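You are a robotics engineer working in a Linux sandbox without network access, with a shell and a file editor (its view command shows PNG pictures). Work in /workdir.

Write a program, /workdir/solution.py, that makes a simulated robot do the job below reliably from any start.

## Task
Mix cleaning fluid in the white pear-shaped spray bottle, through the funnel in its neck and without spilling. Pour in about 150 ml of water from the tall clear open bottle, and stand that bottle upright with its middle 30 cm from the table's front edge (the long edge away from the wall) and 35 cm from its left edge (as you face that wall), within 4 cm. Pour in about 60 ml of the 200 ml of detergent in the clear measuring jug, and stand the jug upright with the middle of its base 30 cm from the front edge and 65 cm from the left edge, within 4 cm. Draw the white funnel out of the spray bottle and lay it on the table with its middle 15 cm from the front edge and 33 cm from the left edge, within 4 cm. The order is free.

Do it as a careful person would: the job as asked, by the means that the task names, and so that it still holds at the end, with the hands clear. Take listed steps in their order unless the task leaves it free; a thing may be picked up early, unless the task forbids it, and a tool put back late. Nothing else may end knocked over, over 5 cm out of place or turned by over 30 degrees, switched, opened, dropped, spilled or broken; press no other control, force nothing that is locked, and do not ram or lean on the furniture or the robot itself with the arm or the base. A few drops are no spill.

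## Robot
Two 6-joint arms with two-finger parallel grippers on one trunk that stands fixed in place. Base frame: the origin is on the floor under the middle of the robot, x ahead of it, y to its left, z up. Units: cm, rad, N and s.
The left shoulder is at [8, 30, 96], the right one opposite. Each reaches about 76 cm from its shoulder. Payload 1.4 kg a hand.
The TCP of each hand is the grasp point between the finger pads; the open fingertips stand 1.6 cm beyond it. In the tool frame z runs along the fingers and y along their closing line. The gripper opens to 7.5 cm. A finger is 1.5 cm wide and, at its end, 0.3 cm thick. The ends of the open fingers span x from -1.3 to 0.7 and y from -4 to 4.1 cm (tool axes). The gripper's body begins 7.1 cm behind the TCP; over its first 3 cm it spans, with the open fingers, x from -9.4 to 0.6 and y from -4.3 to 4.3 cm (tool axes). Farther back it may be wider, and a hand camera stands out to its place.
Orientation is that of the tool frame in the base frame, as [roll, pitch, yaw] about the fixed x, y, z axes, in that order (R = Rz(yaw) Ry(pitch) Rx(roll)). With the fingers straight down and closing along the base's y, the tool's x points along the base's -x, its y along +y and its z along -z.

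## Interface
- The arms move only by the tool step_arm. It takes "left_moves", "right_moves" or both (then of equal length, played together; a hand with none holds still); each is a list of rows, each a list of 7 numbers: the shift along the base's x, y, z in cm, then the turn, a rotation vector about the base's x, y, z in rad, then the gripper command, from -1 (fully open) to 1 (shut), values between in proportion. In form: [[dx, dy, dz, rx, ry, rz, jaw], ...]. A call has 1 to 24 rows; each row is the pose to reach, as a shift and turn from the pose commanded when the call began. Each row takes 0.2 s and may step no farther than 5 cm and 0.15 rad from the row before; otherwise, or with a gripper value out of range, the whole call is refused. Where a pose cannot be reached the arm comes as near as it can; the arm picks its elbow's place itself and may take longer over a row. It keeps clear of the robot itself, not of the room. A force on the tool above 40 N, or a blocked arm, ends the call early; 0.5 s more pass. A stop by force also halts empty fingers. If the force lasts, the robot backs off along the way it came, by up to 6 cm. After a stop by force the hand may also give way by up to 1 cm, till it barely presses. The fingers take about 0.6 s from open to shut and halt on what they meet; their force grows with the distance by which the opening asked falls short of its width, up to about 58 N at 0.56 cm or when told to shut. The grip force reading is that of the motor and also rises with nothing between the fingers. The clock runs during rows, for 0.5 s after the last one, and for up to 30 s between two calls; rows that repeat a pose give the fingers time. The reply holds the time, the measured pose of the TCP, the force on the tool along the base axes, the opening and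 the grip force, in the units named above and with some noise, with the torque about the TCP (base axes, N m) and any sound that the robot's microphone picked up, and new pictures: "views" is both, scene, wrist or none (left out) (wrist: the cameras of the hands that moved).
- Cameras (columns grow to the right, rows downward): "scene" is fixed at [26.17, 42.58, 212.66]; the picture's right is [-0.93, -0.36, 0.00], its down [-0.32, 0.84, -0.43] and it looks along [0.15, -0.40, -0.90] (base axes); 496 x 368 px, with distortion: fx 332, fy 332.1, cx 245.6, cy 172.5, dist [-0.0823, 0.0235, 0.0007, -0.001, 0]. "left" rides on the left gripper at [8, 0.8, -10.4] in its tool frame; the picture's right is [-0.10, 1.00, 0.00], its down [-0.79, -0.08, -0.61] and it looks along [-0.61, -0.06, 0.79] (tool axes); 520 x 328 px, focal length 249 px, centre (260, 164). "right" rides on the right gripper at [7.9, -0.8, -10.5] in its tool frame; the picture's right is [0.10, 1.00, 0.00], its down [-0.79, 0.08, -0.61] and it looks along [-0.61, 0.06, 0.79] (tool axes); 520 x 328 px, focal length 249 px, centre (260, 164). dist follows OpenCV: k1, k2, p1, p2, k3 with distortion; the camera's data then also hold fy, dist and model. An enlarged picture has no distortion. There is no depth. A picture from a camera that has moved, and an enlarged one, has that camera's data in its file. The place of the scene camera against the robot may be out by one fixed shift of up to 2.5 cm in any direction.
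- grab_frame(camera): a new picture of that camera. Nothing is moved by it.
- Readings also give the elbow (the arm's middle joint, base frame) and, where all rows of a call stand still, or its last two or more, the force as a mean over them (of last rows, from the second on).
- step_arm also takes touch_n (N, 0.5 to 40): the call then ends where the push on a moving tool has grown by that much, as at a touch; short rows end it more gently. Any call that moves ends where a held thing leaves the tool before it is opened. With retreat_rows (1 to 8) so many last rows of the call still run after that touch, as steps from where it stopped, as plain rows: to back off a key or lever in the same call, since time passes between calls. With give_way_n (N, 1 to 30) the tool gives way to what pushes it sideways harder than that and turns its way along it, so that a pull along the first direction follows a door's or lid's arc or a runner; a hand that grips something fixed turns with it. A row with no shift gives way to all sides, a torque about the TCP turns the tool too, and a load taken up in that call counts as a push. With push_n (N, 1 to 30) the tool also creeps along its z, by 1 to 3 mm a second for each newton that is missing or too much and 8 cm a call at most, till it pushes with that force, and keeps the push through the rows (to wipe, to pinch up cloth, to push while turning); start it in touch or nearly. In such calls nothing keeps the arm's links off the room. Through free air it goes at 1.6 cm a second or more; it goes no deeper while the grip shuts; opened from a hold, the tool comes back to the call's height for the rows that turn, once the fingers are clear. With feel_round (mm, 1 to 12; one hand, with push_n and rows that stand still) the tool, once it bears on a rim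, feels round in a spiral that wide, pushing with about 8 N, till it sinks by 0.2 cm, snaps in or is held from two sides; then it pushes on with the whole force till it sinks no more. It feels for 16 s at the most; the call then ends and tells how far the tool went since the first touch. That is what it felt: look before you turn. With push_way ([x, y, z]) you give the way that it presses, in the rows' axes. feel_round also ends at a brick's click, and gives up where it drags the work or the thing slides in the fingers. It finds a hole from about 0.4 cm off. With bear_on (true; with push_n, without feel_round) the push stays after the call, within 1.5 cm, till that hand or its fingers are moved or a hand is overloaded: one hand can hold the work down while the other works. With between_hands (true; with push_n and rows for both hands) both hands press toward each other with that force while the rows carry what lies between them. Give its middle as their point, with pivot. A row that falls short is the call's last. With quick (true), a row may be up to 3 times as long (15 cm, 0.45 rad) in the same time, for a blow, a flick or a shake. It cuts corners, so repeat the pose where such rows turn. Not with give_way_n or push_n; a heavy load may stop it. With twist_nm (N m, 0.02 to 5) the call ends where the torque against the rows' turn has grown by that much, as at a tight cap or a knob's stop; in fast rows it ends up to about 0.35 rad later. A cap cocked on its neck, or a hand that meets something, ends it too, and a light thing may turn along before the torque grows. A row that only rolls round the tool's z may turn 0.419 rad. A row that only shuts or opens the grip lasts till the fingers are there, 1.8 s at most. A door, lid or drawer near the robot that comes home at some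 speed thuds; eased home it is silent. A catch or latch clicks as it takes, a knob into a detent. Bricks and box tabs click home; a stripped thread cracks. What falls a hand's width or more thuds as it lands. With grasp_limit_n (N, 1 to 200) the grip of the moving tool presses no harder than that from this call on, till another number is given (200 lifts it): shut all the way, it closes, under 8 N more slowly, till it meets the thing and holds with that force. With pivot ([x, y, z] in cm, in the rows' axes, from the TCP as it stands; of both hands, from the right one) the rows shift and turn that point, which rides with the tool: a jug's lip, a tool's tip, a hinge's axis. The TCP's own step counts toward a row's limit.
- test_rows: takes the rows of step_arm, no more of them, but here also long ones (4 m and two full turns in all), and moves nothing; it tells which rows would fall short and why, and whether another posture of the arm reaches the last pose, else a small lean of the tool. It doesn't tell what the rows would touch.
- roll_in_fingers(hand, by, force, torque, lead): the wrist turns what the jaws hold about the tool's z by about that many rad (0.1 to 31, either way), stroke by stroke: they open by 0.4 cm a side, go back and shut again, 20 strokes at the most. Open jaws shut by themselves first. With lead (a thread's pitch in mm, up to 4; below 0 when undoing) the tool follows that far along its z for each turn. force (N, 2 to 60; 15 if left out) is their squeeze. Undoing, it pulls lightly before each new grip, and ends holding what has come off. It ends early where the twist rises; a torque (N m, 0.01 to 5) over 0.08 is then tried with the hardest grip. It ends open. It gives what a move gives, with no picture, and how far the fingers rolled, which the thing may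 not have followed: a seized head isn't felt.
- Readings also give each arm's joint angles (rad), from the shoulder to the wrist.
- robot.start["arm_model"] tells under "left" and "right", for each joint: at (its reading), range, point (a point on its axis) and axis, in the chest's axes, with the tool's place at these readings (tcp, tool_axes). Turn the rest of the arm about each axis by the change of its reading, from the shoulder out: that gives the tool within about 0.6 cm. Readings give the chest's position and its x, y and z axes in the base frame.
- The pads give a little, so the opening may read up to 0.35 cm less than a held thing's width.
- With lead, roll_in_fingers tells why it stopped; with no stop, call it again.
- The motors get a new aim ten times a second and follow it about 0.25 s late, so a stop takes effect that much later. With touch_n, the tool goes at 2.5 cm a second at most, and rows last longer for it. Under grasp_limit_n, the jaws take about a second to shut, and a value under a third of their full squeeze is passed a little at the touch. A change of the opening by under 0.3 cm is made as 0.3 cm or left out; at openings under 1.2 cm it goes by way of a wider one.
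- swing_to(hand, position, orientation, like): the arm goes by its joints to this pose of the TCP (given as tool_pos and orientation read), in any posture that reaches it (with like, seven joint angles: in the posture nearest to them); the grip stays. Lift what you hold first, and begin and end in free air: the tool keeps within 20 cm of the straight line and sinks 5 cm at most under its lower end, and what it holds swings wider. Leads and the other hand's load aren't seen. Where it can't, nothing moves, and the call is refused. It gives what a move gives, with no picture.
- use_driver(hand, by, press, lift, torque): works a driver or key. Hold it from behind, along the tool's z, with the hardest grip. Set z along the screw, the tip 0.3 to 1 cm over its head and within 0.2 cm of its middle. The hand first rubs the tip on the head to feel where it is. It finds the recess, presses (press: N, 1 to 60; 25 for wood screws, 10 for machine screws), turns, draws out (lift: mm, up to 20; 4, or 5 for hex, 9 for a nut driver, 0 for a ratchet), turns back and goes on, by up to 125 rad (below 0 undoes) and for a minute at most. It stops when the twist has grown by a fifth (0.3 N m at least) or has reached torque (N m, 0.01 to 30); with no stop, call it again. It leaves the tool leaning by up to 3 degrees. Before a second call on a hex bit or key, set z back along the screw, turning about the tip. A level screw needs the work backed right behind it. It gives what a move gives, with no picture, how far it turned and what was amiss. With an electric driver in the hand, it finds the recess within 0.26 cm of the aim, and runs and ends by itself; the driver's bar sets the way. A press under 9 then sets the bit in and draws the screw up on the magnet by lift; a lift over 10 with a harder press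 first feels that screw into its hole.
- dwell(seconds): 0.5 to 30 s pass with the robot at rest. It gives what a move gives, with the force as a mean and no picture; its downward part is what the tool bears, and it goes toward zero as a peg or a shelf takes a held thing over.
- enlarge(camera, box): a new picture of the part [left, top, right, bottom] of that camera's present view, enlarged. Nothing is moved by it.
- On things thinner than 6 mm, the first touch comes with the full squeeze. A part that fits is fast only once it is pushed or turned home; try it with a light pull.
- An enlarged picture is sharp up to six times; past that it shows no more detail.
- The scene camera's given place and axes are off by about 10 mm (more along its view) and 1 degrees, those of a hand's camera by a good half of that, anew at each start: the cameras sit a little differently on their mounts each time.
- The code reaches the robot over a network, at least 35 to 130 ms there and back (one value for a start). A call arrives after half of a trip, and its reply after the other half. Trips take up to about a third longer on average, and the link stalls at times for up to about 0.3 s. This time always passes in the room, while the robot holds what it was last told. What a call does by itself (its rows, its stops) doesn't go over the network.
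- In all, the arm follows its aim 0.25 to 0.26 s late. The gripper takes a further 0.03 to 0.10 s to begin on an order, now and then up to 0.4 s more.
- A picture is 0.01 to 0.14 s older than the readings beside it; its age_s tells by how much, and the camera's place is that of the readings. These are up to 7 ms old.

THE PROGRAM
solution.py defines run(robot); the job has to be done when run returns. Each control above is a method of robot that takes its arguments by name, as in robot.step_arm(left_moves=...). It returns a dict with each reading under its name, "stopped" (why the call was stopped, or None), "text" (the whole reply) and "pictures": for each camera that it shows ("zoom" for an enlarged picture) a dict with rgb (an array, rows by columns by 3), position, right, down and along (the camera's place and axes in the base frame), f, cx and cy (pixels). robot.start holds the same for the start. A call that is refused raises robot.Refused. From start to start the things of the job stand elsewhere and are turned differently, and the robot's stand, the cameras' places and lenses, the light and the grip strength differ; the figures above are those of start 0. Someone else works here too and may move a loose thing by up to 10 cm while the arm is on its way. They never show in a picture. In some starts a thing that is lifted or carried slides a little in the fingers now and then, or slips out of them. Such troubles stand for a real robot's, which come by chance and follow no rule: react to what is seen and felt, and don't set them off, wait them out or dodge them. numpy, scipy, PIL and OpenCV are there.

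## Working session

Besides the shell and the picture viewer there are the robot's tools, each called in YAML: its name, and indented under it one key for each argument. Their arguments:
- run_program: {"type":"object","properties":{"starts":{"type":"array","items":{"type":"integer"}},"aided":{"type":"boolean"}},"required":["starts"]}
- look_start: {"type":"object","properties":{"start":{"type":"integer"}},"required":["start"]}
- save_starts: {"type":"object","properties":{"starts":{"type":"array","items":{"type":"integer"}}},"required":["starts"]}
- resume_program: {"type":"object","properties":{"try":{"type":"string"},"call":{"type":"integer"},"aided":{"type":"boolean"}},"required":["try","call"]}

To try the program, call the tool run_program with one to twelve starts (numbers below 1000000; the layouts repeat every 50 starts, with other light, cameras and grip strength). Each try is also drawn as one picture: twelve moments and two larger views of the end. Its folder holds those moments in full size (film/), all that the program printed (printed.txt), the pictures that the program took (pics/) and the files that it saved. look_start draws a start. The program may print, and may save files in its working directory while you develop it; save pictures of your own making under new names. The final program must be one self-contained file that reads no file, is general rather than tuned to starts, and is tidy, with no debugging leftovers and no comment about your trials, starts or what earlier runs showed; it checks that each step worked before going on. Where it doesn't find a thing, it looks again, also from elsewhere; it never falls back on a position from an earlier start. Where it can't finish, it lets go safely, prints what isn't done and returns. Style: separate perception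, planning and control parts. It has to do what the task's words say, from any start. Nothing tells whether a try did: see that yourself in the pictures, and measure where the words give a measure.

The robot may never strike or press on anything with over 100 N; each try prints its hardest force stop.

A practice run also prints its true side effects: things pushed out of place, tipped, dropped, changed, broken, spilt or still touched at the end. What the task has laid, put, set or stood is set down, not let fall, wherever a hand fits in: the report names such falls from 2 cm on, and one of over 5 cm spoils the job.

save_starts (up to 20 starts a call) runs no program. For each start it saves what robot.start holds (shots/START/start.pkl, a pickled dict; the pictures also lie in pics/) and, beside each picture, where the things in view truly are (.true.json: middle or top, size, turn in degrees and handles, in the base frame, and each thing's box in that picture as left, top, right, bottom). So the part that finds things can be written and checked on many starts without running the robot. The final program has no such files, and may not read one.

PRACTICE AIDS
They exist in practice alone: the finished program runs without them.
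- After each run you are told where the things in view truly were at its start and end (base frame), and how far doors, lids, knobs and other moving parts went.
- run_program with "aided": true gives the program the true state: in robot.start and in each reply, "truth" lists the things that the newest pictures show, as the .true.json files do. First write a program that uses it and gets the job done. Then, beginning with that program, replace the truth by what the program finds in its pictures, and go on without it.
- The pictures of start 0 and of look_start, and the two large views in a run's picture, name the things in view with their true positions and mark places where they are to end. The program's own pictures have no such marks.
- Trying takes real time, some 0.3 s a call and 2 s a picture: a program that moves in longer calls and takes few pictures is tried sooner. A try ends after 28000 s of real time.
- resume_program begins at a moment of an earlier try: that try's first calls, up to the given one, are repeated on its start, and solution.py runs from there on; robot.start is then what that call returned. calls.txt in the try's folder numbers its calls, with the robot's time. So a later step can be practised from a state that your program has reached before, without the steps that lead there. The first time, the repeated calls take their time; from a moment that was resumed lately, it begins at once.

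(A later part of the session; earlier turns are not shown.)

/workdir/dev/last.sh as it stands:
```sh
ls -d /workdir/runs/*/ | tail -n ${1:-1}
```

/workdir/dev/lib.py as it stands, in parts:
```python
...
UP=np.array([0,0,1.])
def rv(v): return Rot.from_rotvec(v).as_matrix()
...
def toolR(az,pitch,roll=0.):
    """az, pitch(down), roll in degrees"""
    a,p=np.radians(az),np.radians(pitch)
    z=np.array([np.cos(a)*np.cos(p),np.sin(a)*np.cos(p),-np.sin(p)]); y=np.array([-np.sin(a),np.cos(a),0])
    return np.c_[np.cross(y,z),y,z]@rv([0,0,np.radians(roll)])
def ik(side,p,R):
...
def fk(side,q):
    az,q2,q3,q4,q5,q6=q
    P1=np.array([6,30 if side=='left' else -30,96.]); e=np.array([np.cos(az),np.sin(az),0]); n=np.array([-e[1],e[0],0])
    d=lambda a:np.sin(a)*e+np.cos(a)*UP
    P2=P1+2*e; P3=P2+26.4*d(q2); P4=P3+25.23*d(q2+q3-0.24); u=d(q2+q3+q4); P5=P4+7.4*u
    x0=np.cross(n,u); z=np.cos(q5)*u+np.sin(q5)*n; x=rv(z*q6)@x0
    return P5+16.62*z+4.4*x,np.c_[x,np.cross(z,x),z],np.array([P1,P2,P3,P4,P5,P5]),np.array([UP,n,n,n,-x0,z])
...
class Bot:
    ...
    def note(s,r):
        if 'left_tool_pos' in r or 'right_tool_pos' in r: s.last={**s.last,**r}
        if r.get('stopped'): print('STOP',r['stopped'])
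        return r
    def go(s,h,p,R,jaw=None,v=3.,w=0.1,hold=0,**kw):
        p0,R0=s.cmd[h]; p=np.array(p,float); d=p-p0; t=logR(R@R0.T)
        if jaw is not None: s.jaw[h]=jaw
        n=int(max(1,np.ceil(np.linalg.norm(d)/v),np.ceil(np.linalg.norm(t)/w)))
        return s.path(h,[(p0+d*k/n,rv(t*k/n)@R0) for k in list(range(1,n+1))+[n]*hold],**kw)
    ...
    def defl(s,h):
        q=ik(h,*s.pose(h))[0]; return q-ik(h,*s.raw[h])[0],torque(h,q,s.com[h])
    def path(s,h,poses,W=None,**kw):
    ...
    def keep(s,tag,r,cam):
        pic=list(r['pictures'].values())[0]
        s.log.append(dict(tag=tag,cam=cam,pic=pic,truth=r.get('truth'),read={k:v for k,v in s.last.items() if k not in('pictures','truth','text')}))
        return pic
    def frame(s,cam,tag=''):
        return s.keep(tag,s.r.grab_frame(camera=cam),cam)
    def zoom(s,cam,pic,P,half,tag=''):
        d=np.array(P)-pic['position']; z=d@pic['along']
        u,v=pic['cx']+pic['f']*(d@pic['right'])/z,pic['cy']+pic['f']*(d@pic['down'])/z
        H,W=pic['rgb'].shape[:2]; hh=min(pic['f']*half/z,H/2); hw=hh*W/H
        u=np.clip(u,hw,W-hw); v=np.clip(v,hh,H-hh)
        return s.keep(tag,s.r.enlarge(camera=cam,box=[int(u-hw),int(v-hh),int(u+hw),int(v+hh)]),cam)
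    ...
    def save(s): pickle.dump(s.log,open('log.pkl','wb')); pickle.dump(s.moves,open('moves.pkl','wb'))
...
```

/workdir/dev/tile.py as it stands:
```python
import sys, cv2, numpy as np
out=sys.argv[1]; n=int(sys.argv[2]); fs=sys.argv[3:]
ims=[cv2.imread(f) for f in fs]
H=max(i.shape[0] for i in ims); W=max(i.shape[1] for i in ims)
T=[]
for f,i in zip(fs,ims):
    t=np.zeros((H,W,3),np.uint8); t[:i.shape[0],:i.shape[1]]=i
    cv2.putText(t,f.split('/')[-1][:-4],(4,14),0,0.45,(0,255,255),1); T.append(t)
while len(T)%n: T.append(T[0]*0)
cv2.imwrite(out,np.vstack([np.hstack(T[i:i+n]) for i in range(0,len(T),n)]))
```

run_program:
  starts: [12]
  aided: true

```text
start 12: the program ran to its end; ended at 118 s after 64 calls; force stops 0; side effects: spray bottle was pushed out of place; water bottle is still touched; picture: runs/007_start12/film.png
truly, at the start (base frame, cm): water bottle middle [54.9, 25.0, 103.4], turned 102.0 degrees; spray bottle middle [54.2, -1.9, 100.2], turned -169.0 degrees; brown table top [74.5, -15.0, 92.0], turned -90.0 degrees; measuring jug middle [56.8, -20.6, 99.2], turned 7.0 degrees; funnel middle [55.1, -1.7, 109.4], turned -169.0 degrees; spray head middle [65.3, -42.0, 93.5], turned to -0.0 degrees (shut 0.0, open 360.0); spray nozzle middle [67.7, -46.2, 93.0], turned to 90.0 degrees (shut 0.0, open 180.0)
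truly, at the end (base frame, cm): water bottle middle [55.9, 24.9, 103.6], turned 95.0 degrees; spray bottle middle [34.9, 12.1, 100.2], turned -162.0 degrees; brown table top [74.5, -15.0, 92.0], turned -90.0 degrees; measuring jug middle [50.6, -28.9, 99.2], turned -65.0 degrees; funnel middle [49.7, 10.4, 94.2], turned 177.0 degrees; paper tissue middle [87.4, 22.9, 96.9], its own corners [[85.9, 28.6, 101.4], [85.9, 28.6, 92.4], [93.4, 23.2, 92.4], [93.4, 23.2, 101.4]], 7% lying open; spray head middle [65.3, -42.0, 93.5], turned to -0.0 degrees (shut 0.0, open 360.0); mesh cup middle [88.8, 24.7, 97.6], turned -90.0 degrees; spray head collar middle [68.1, -39.6, 93.8], turned 130.0 degrees; spray nozzle middle [67.7, -46.2, 93.0], turned to 90.0 degrees (shut 0.0, open 180.0); paper tissue middle [90.7, 24.1, 101.1], its own corners [[86.5, 27.5, 92.4], [84.1, 25.0, 97.4], [95.4, 20.1, 109.4], [94.7, 28.5, 108.9]], 51% lying open; paper tissue middle [90.7, 24.5, 101.4], its own corners [[86.1, 27.5, 92.4], [84.2, 25.3, 97.7], [96.0, 20.8, 109.9], [94.3, 29.0, 109.6]], 51% lying open; paper tissue middle [91.0, 23.7, 100.8], its own corners [[86.5, 29.0, 93.6], [84.1, 24.0, 94.0], [93.2, 18.2, 109.3], [96.7, 25.8, 109.3]], 52% lying open; paper tissue middle [91.2, 23.0, 101.4], its own corners [[87.0, 29.2, 93.8], [84.1, 23.8, 93.5], [92.7, 17.2, 110.7], [97.7, 24.0, 110.3]], 52% lying open; spray head trigger middle [69.6, -43.3, 93.4], turned to -0.0 degrees (shut 0.0, open 20.0); paper tissue middle [91.3, 24.1, 101.5], its own corners [[86.1, 28.8, 93.2], [84.1, 24.5, 94.8], [95.1, 18.7, 110.4], [96.8, 27.0, 110.5]], 52% lying open
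truly, parts that move: spray head turns from 0 (shut) to 360 (open) degrees: -0 at the start, -0 to -0 on the way, -0 at the end; spray nozzle turns from 0 (shut) to 180 (open) degrees: 90 at the start, 90 to 90 on the way, 90 at the end; spray head trigger turns from 0 (shut) to 20 (open) degrees: -0 at the start, -0 to -0 on the way, -0 at the end; dip tube turns from 0 (shut) to 60 (open) degrees: -0.6 at the start, -0.6 to -0.6 on the way, -0.6 at the end; dip tube turns from 0 (shut) to 60 (open) degrees: -0 at the start, -0 to -0 on the way, -0 at the end
dither [  6.3  10.5  -0.3   7.2  -6.9  10.5 -12.8  16.2] [3.84 3.61] 0.133
(array([ 0.27, -0.06, -0.1 ]), array([0.15, 0.1 , 0.41]))
0.75 54.2 ([56.6, -21.2, 99.3], 15.0, 0, [92.0, 106.6], [[64.3, -19.2, 100.1]])
(array([-0.12,  0.16,  0.55]), array([ 0.62, -0.55, -0.04])) ([56.6, -21.3, 102.1], 14.0, 2, [94.5, 109.8], [[64.3, -19.3, 103.2]])
(array([ 0.17, -0.15, -0.45]), array([0.31, 0.04, 0.16])) ([50.0, -28.9, 100.6], -62.0, 4, [92.7, 108.6], [[53.7, -35.9, 101.7]])
dither [49.5 66.8 56.8 68.9 47.6 68.8 55.3 69.2] [60.36 60.31] 0.166
dither [56.7 71.  37.4 72.8 45.1 58.8 45.3 66.1] [56.64 57.19] 0.168
([50.6, -28.9, 99.2], -65.0, 0, [92.0, 106.5], [[54.0, -36.2, 100.0]])
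(array([ 0.3 , -0.02, -0.69]), array([0.64, 0.52, 0.08]))
0.41 22.1 ([55.1, -2.6, 109.4], -174.0, 3, [104.2, 114.6], None) ([54.1, -2.7, 100.3], -174.0, 0, [92.0, 108.5], None)
(array([-0.09,  0.35, -2.34]), array([-0.15, -0.69,  0.21])) ([54.7, -2.3, 113.7], -174.0, 4, [108.4, 119.1], None) ([53.7, -2.5, 100.2], -174.0, 0, [92.0, 108.5], None)
(array([-0.09, -0.16, -0.74]), array([-0.63, -3.01, -0.72])) ([49.7, 10.4, 94.2], 177.0, 66, [85.6, 102.8], None)
([49.7, 10.4, 94.2], 177.0, 65, [85.6, 102.7], None)
([49.7, 10.4, 94.2], 177.0, 65, [85.6, 102.7], None)
([49.7, 10.4, 94.2], 177.0, 65, [85.6, 102.7], None)
117.48588824272156
```

```bash
cd /workdir && d=$(sh dev/last.sh); python3 dev/tile.py dev/m.png 4 $(ls $d/pics/*.png | tail -n +4 | head -16); python3 -c "
import cv2; i=cv2.imread('dev/m.png'); cv2.imwrite('dev/m.png',cv2.resize(i,None,fx=.7,fy=.7,interpolation=cv2.INTER_AREA))"; head -3 $d/printed.txt
```

```text
dither [  6.3  10.5  -0.3   7.2  -6.9  10.5 -12.8  16.2] [3.84 3.61] 0.133
(array([ 0.27, -0.06, -0.1 ]), array([0.15, 0.1 , 0.41]))
0.75 54.2 ([56.6, -21.2, 99.3], 15.0, 0, [92.0, 106.6], [[64.3, -19.2, 100.1]])
```

View /workdir/dev/m.png

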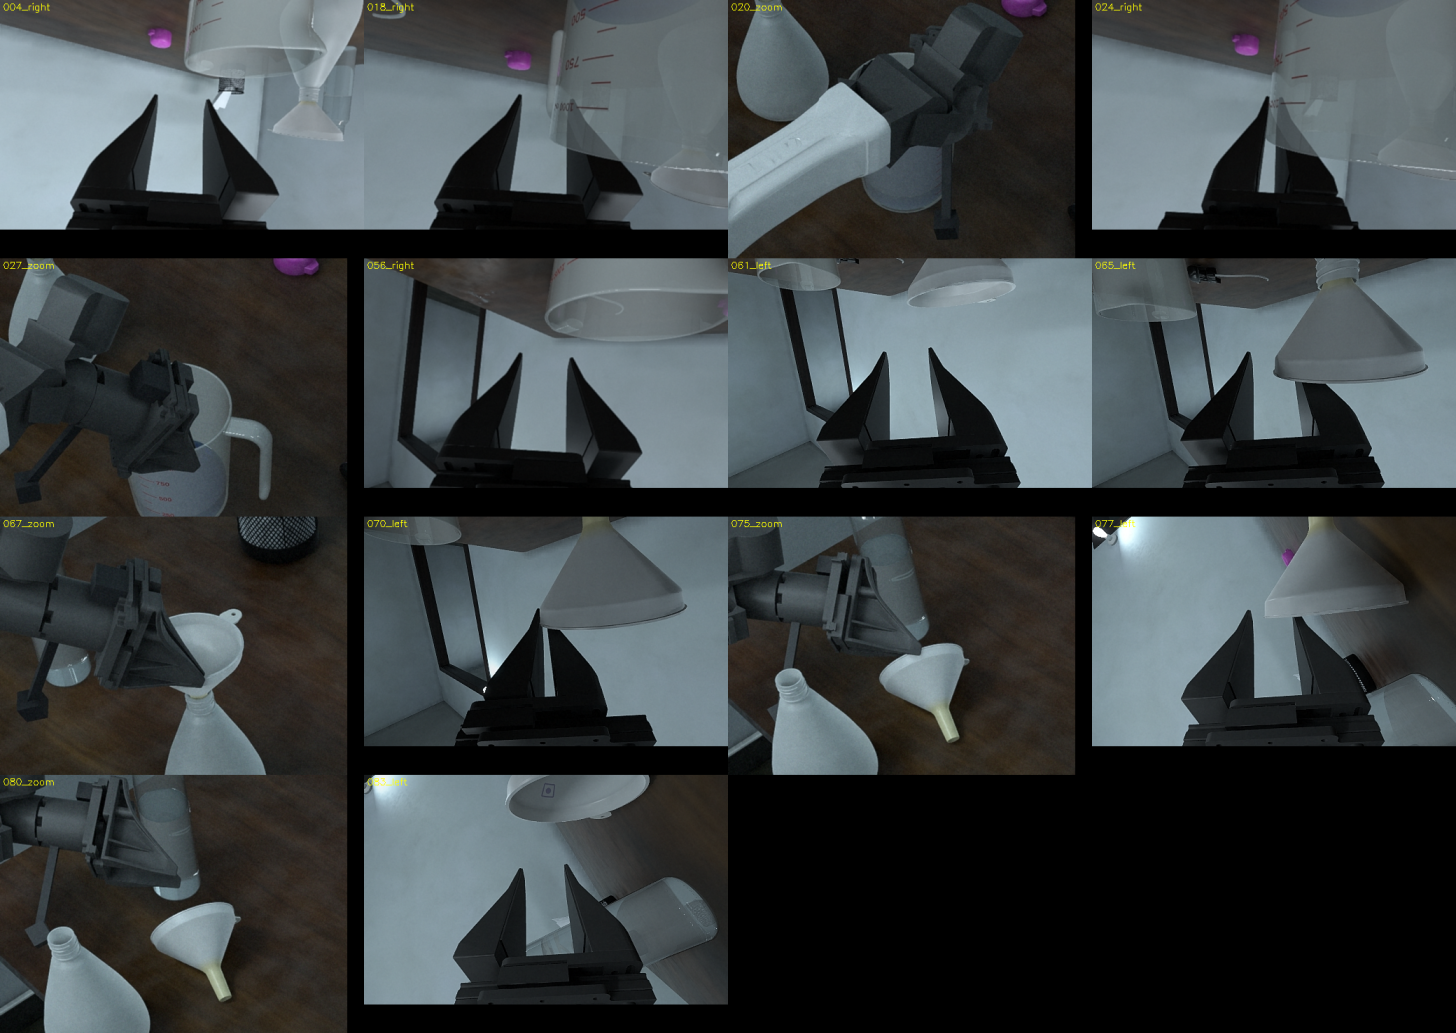

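```bash
cd /workdir && cat > solution.py <<'E'
import sys,time; sys.path.insert(0,'/workdir/dev')
from lib import *
np.set_printoptions(precision=2,suppress=True,linewidth=200)
def dither(b,h,prof,n=3,tag=''):
    q0=ik(h,*b.cmd[h])[0]; out=[]
    for k in range(2*n):
        s=1 if k%2 else -1
        r=b.path(h,[fk(h,q0+np.eye(6)[3]*s*f)[:2] for f in prof])
        dq,t=b.defl(h); out.append(dq[3]*1000)
    out=np.array(out); print(tag,out.round(1),'g: %.1f'%(out.mean()*10/t[3]/9.81))
def weigh(b,h):
    dither(b,h,np.linspace(-.02,.02,13)[1:],tag='A')
    dither(b,h,np.linspace(-.02,.02,25)[1:],tag='B')
    dither(b,h,-.04*np.cos(np.linspace(0,np.pi,13)[1:]),tag='C')
def run(robot):
    b=Bot(robot)
    T={t['name']:t for t in robot.start['truth']}
    W,S,J=[np.array(T[n]['centre']) for n in('water bottle','spray bottle','measuring jug')]
    sc=robot.start['pictures']['scene']; h='left'
    for P in(W,S+[0,0,3],J): b.zoom('scene',sc,P,12,'obj')
    az=np.degrees(np.arctan2(W[1]-30,W[0]-6)); R=toolR(az,18); f=toolR(az,0)[:,2]
    G=np.array([W[0],W[1],103])+0.5*f
    b.go('left',G-22*f+[0,0,6],R,hold=1); p=b.frame(h); b.zoom(h,p,W,12)
    b.go('left',G-10*f,R,hold=1); b.frame(h)
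    weigh(b,h)
    b.go('left',G-7*f,R,hold=2)
    b.go('left',G,R,v=1.5,hold=2); b.frame(h)
    r=b.go('left',G,R,jaw=1.,hold=3); b.com['left']=R.T@(W-G-[0,0,4]); b.frame(h)
    b.go('left',G+[0,0,1],R,v=0.2,W=3.6)
    b.go('left',G+[0,0,6],R); weigh(b,h); b.frame(h)
    for t in(30,60,75,82): b.go(h,G+[0,0,10],rv(f*np.radians(t))@R,w=0.05 if t<80 else 0.01,hold=8); b.frame(h)
    b.go('left',G+[0,0,6],R); weigh(b,h); b.frame(h)
    b.go('left',G,R,v=0.5);b.go('left',G,R,hold=6,W=0); b.go('left',G,R,jaw=-1.,hold=3); b.frame(h); b.go('left',G-12*f,R)
    b.go('left',G-22*f+[0,0,6],R,hold=1); p=b.frame(h); b.zoom(h,p,W,12)
    b.save()
E
```

```text
(no output)
```

run_program:
  starts: [1,25]
  aided: true

```text
start 1: the program ran to its end; ended at 250 s after 88 calls; force stops 0; side effects: spilled 75 ml or g; something was spilt; picture: runs/008_start1/film.png
truly, at the start (base frame, cm): water bottle middle [53.9, 24.0, 103.4], turned 62.0 degrees; spray bottle middle [55.0, -1.5, 100.2], turned 12.0 degrees; brown table top [74.5, -15.0, 92.0], turned -90.0 degrees; measuring jug middle [56.3, -32.2, 99.2], turned 80.0 degrees; funnel middle [54.1, -1.7, 109.4], turned 12.0 degrees; spray head middle [65.3, -42.0, 93.5], turned to -0.0 degrees (shut 0.0, open 360.0)
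truly, at the end (base frame, cm): water bottle middle [54.0, 24.1, 103.4], turned 61.0 degrees; spray bottle middle [55.0, -1.5, 100.2], turned 12.0 degrees; brown table top [74.5, -15.0, 92.0], turned -90.0 degrees; measuring jug middle [56.3, -32.2, 99.2], turned 80.0 degrees; funnel middle [54.1, -1.7, 109.4], turned 12.0 degrees; spray head middle [65.3, -42.0, 93.5], turned to -0.0 degrees (shut 0.0, open 360.0)
truly, parts that move: spray head turns from 0 (shut) to 360 (open) degrees: -0 at the start, -0 to -0 on the way, -0 at the end
A [  5.1 -11.    7.3  -8.9  13.2 -11.5] g: -4.6
B [ 6.7 -6.4 11.5 -8.3  6.9 -1.6] g: 7.1
C [  8.6 -19.7   4.6  -7.   14.   -9.8] g: -7.6
A [78.1 57.3 72.  65.7 78.3 61.2] g: 337.8
B [76.1 59.3 75.6 58.  75.6 61.7] g: 337.3
C [82.2 53.4 79.3 50.2 86.3 53.3] g: 346.0
A [65.6 49.  56.6 46.  65.9 40.8] g: 260.3
B [54.7 43.5 60.8 51.1 67.6 52.4] g: 270.7
C [59.2 40.  65.3 48.  71.3 51.1] g: 283.7

start 25: the program ran to its end; ended at 248 s after 88 calls; force stops 0; side effects: spilled 107 ml or g; something was spilt; picture: runs/008_start25/film.png
truly, at the start (base frame, cm): water bottle middle [57.5, 22.3, 103.4], turned -44.0 degrees; spray bottle middle [59.1, -2.4, 100.2], turned 0.0 degrees; brown table top [74.5, -15.0, 92.0], turned -90.0 degrees; measuring jug middle [51.7, -28.5, 99.2], turned -81.0 degrees; funnel middle [58.2, -2.4, 109.4], turned 0.0 degrees; spray head middle [65.3, -42.0, 93.5], turned to -0.0 degrees (shut 0.0, open 360.0)
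truly, at the end (base frame, cm): water bottle middle [57.6, 23.0, 103.4], turned -42.0 degrees; spray bottle middle [59.1, -2.4, 100.2], turned 0.0 degrees; brown table top [74.5, -15.0, 92.0], turned -90.0 degrees; measuring jug middle [51.7, -28.5, 99.2], turned -81.0 degrees; funnel middle [58.2, -2.4, 109.4], turned 0.0 degrees; spray head middle [65.3, -42.0, 93.5], turned to -0.0 degrees (shut 0.0, open 360.0)
truly, parts that move: spray head turns from 0 (shut) to 360 (open) degrees: -0 at the start, -0 to -0 on the way, -0 at the end
A [ 7.8 -8.3  9.6 -6.5 13.7 -2.8] g: 10.7
B [13.  -3.3  9.3 -2.8 10.5 -9.9] g: 13.5
C [ 13.1 -10.8  17.4  -5.7  11.8  -9.1] g: 13.8
A [81.4 65.  87.5 64.7 85.7 68.5] g: 373.3
B [91.9 72.8 88.6 64.8 87.1 71.7] g: 399.7
C [81.6 55.7 87.4 58.8 90.4 68.1] g: 382.0
A [62.1 50.9 66.5 44.  62.4 46.4] g: 266.7
B [61.4 44.8 61.  43.2 61.9 51.7] g: 265.0
C [60.8 41.1 68.  30.9 64.9 30.2] g: 245.9
```

```bash
cd /workdir && d=runs/008_start25; python3 dev/tile.py dev/m.png 4 $(ls $d/pics/*.png | tail -n +7 | sed -n '1,3p;5,9p;11,14p')
```

```text
(no output)
```

View /workdir/dev/m.png

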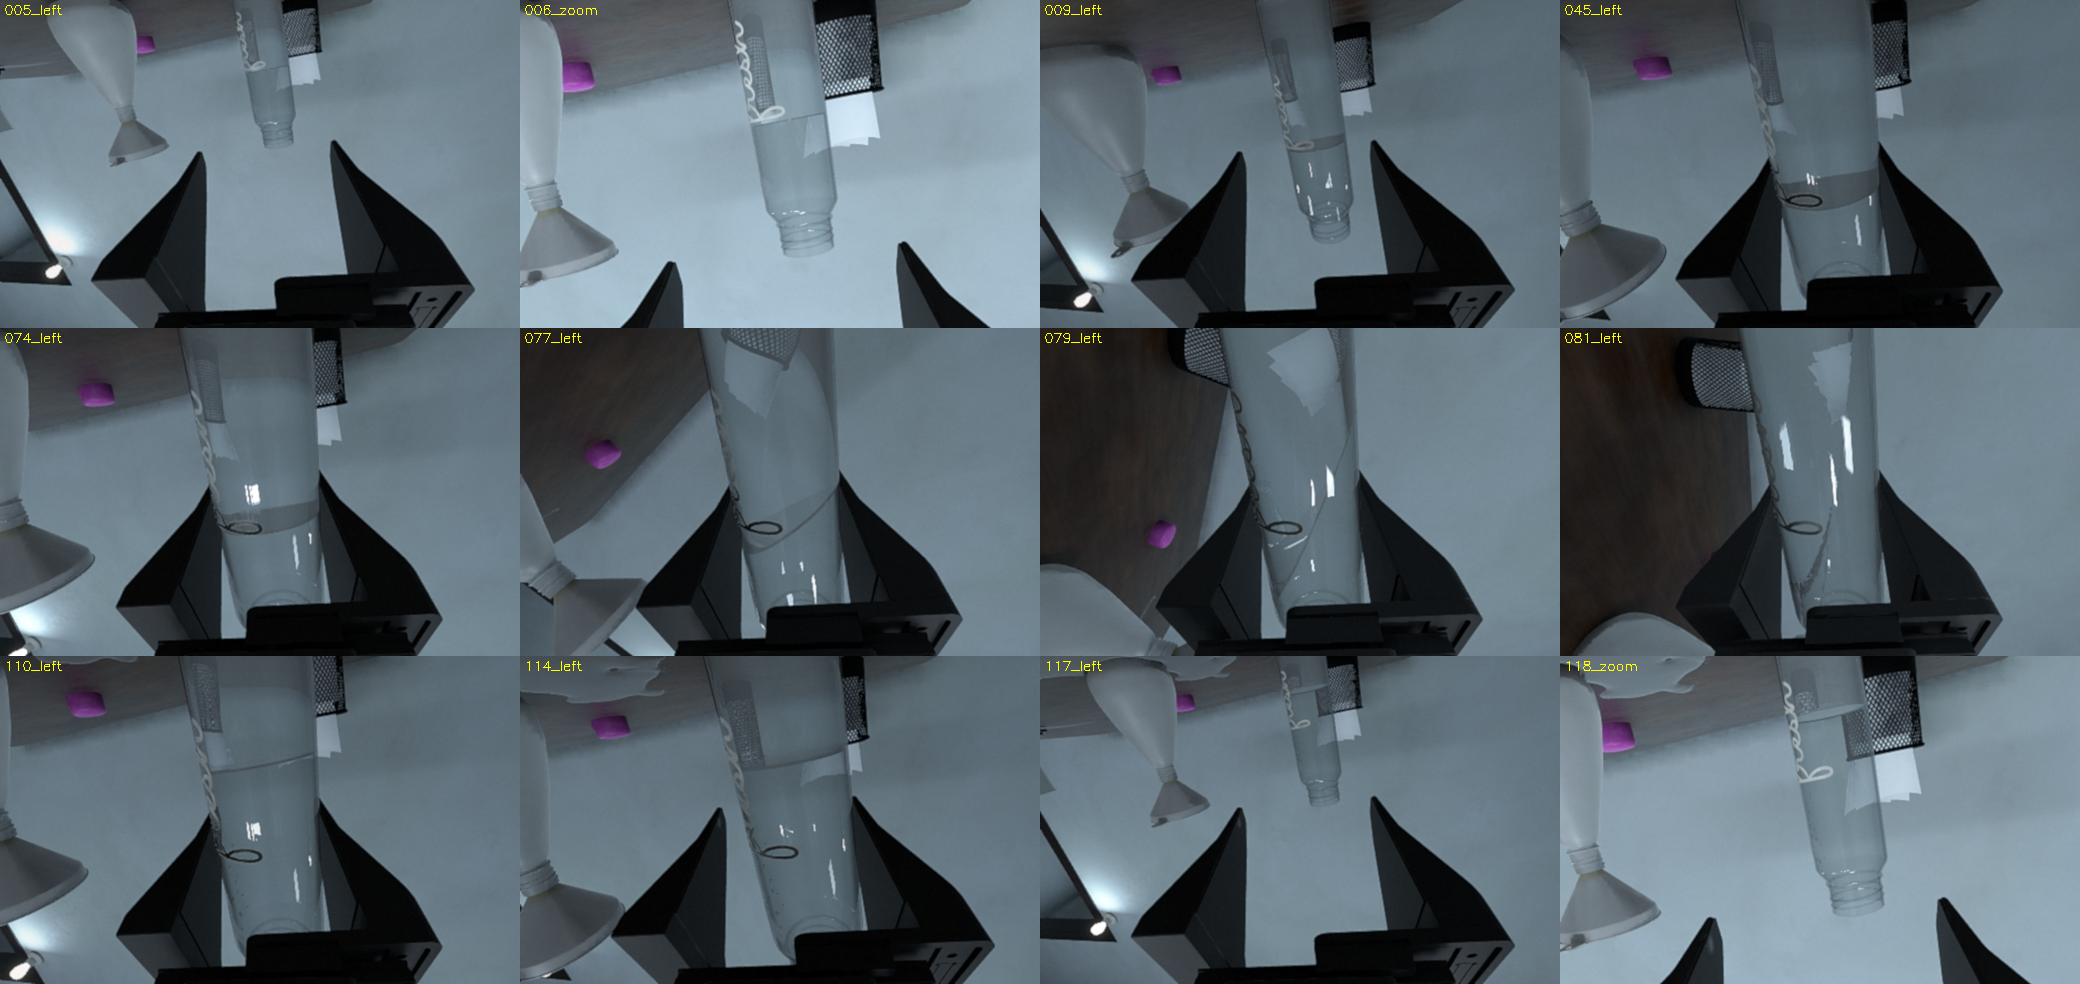

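```bash
cd /workdir && cat > solution.py <<'E'
import sys,time; sys.path.insert(0,'/workdir/dev')
from lib import *
def run(robot):
    b=Bot(robot)
    T={t['name']:t for t in robot.start['truth']}
    W,S,J=[np.array(T[n]['centre']) for n in('water bottle','spray bottle','measuring jug')]
    sc=robot.start['pictures']['scene']
    for P in(W,S+[0,0,3],J): b.zoom('scene',sc,P,12,'obj')
    h='left'
    b.go(h,[34,18,106],toolR(-10,27),hold=1); p=b.frame(h,'wide'); b.zoom(h,p,W,13,'W'); b.zoom(h,p,W+[0,0,9],4,'Wtop'); b.zoom(h,p,W-[0,0,9],4,'Wbot')
    b.go(h,[32,14,106],toolR(-32,27),hold=1); p=b.frame(h,'wide'); b.zoom(h,p,S+[0,0,3],13,'S'); b.zoom(h,p,S+[0,0,10],5,'Stop')
    b.go(h,[35,40,118],toolR(0,10))
    h='right'; a=T['measuring jug']['yaw']-90
    b.go(h,J-toolR(a,0)[:,2]*21+[0,0,4],toolR(a,32),hold=1); p=b.frame(h,'wide'); b.zoom(h,p,J,9,'J')
    P=np.array([42,-45,120.]); d=sc['position']-P; d/=np.linalg.norm(d)
    z=np.cross(UP,d); z/=np.linalg.norm(z)
    for tag,R,jaw in(('side',np.c_[np.cross(-d,z),-d,z],-1),('top',np.c_[-d,np.cross(z,-d),z],-1),('top2',np.c_[-d,np.cross(z,-d),z],0.),('top3',np.c_[-d,np.cross(z,-d),z],0.8)):
        b.go(h,P,R,hold=4,jaw=jaw); b.zoom('scene',sc,P-9*R[:,2],13,tag)
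    b.save()
E
cat > dev/rect.py <<'E'
import sys; sys.path.insert(0,'/workdir/dev')
from lib import *
import cv2
def rect(pic,O,ex,ey,xr,yr,s=25,gain=None):
    X,Y=np.meshgrid(np.arange(xr[0],xr[1],1/s),np.arange(yr[1],yr[0],-1/s))
    d=O+X[...,None]*ex+Y[...,None]*ey-pic['position']; z=d@pic['along']
    im=cv2.remap(pic['rgb'][:,:,::-1].copy(),(pic['cx']+pic['f']*(d@pic['right'])/z).astype('f4'),(pic['cy']+pic['f']*(d@pic['down'])/z).astype('f4'),cv2.INTER_CUBIC)
    im=(np.clip(im/np.percentile(im,99.5),0,1)**(gain or 1)*255).astype('u1'); o=im.copy()
    for x in range(xr[0],xr[1]):
        cv2.line(o,(int((x-xr[0])*s),0),(int((x-xr[0])*s),9999),(0,255,0) if x%5 else (0,0,255))
    for y in range(yr[0],yr[1]):
        cv2.line(o,(0,int((yr[1]-y)*s)),(9999,int((yr[1]-y)*s)),(0,255,0) if y%5 else (0,0,255))
    im=cv2.addWeighted(im,.75,o,.25,0)
    for x in range(xr[0],xr[1]):
        if x%5==0: cv2.putText(im,str(x),(int((x-xr[0])*s)+2,12),0,.4,(0,255,255))
    for y in range(yr[0],yr[1]):
        if y%5==0: cv2.putText(im,str(y),(0,int((yr[1]-y)*s)-2),0,.4,(0,255,255))
    return im
if __name__=='__main__':
    L=pickle.load(open(sys.argv[1]+'/log.pkl','rb')); o=[]
    for e in L:
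        if e['tag'] in('side','top','top3'):
            p=np.array(e['read']['right_tool_pos']); R=Rot.from_euler('xyz',e['read']['right_orientation']).as_matrix()
            o.append(rect(e['pic'],p,R[:,2],-R[:,0] if e['tag']=='side' else R[:,1],(-21,5),(-12,12),22,.6))
    cv2.imwrite('/workdir/dev/m.png',np.hstack(o))
E
```

```text
(no output)
```

run_program:
  starts: [7]
  aided: true

```text
start 7: the program ran to its end; ended at 23 s after 24 calls; force stops 0; side effects: none; picture: runs/009_start7/film.png
truly, at the start (base frame, cm): water bottle middle [54.2, 15.6, 103.4], turned -175.0 degrees; spray bottle middle [57.0, -3.7, 100.2], turned -98.0 degrees; brown table top [74.5, -15.0, 92.0], turned -90.0 degrees; measuring jug middle [52.6, -32.2, 99.2], turned 88.0 degrees; funnel middle [57.1, -2.8, 109.4], turned -98.0 degrees; spray head middle [65.3, -42.0, 93.5], turned to -0.0 degrees (shut 0.0, open 360.0)
truly, at the end (base frame, cm): water bottle middle [54.2, 15.6, 103.4], turned -175.0 degrees; spray bottle middle [57.0, -3.7, 100.2], turned -98.0 degrees; brown table top [74.5, -15.0, 92.0], turned -90.0 degrees; measuring jug middle [52.6, -32.2, 99.2], turned 88.0 degrees; funnel middle [57.1, -2.8, 109.4], turned -98.0 degrees; spray head middle [65.3, -42.0, 93.5], turned to -0.0 degrees (shut 0.0, open 360.0); spray nozzle middle [67.7, -46.2, 93.0], turned to 90.0 degrees (shut 0.0, open 180.0); spray head collar middle [68.1, -39.6, 93.8], turned 130.0 degrees; spray head trigger middle [69.6, -43.3, 93.4], turned to -0.0 degrees (shut 0.0, open 20.0)
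truly, parts that move: spray head turns from 0 (shut) to 360 (open) degrees: -0 at the start, -0 to -0 on the way, -0 at the end; spray nozzle turns from 0 (shut) to 180 (open) degrees: 90 at the start, 90 to 90 on the way, 90 at the end; spray head trigger turns from 0 (shut) to 20 (open) degrees: -0 at the start, -0 to -0 on the way, -0 at the end
```

```bash
cd /workdir && python3 dev/rect.py $(sh dev/last.sh)
```

```text
(no output)
```

View /workdir/dev/m.png

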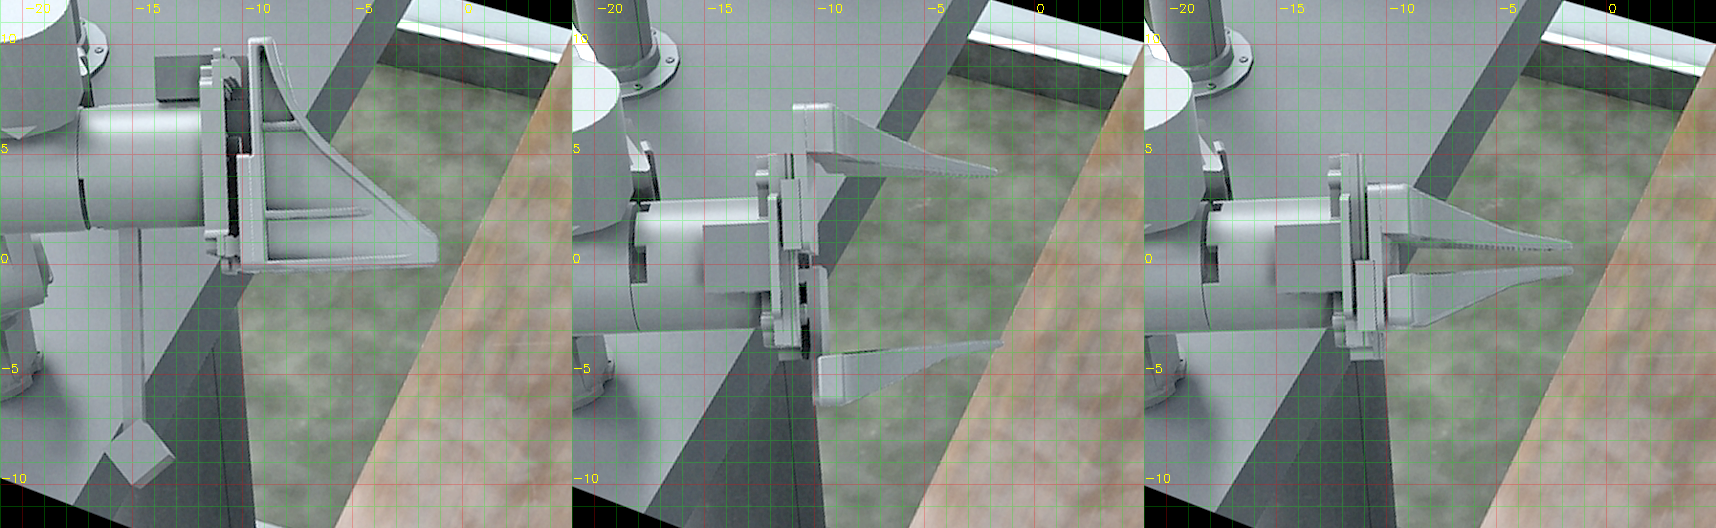

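```bash
cd /workdir && cat > /tmp/a.py <<'E'
import sys; sys.path.insert(0,'/workdir/dev')
from rect import *
L=pickle.load(open('runs/009_start7/log.pkl','rb')); o=[]
a=np.radians(88); J=np.array([52.6,-32.2,92])-1.35*np.array([np.cos(a),np.sin(a),0])
for e in L:
    O={'W':[54.2,15.6,92],'S':[57,-3.7,92],'J':J}.get(e['tag'])
    if O is None: continue
    O=np.array(O,float); d=O-e['pic']['position']; ex=np.cross(d,UP); ex/=np.linalg.norm(ex); print(e['tag'],d)
    o.append(rect(e['pic'],O,ex,UP,{'W':(-6,6),'S':(-9,9),'J':(-12,10)}[e['tag']],(-3,25),32))
cv2.imwrite('/workdir/dev/m.png',np.hstack(o))
E
python3 /tmp/a.py
```

```text
W [ 32.9   -5.31 -11.73]
S [ 35.67 -24.93 -11.64]
J [ 34.14288568  -1.68917762 -10.37      ]
```

View /workdir/dev/m.png

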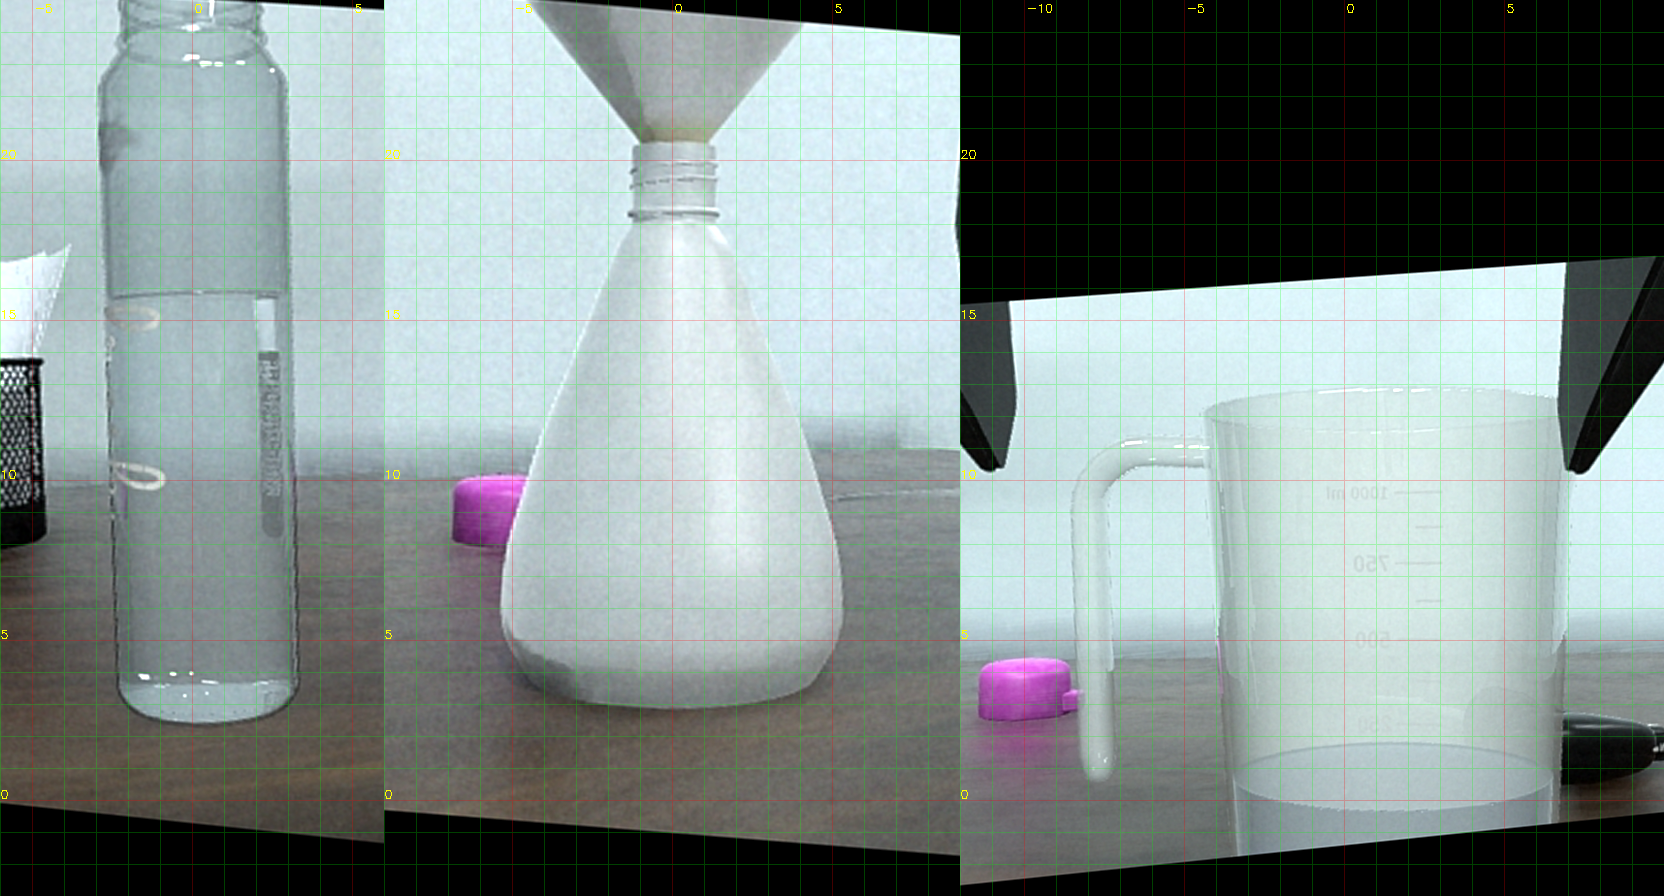

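```bash
cd /workdir && cat > solution.py <<'E'
import sys,time; sys.path.insert(0,'/workdir/dev')
from lib import *
def run(robot):
    b=Bot(robot)
    T={t['name']:t for t in robot.start['truth']}
    W,S,J=[np.array(T[n]['centre']) for n in('water bottle','spray bottle','measuring jug')]
    sc=robot.start['pictures']['scene']
    for v in(0,118,236):
        for u in(0,159,318): b.keep('tile',robot.enlarge(camera='scene',box=[u,v,u+178,v+132]),'scene')
    for n,P in zip('WSJ',(W,S+[0,0,3],J)): b.zoom('scene',sc,P,13,n)
    h='left'
    b.go(h,[34,30,110],toolR(0,15),hold=1); p=b.frame(h,'cal')
    az=np.degrees(np.arctan2(W[1]-30,W[0]-6))
    b.go(h,W-toolR(az,0)[:,2]*14+[0,0,3],toolR(az,20),hold=1); b.frame(h,'hW')
    h='right'
    b.go(h,[30,-42,112],toolR(-10,15),hold=1); p=b.frame(h,'cal')
    az=np.degrees(np.arctan2(J[1]+30,J[0]-6))
    b.go(h,J-toolR(az,0)[:,2]*10+[0,-5,13],toolR(az,45),hold=1); b.frame(h,'hJ')
    b.save()
E
```

```text
(no output)
```

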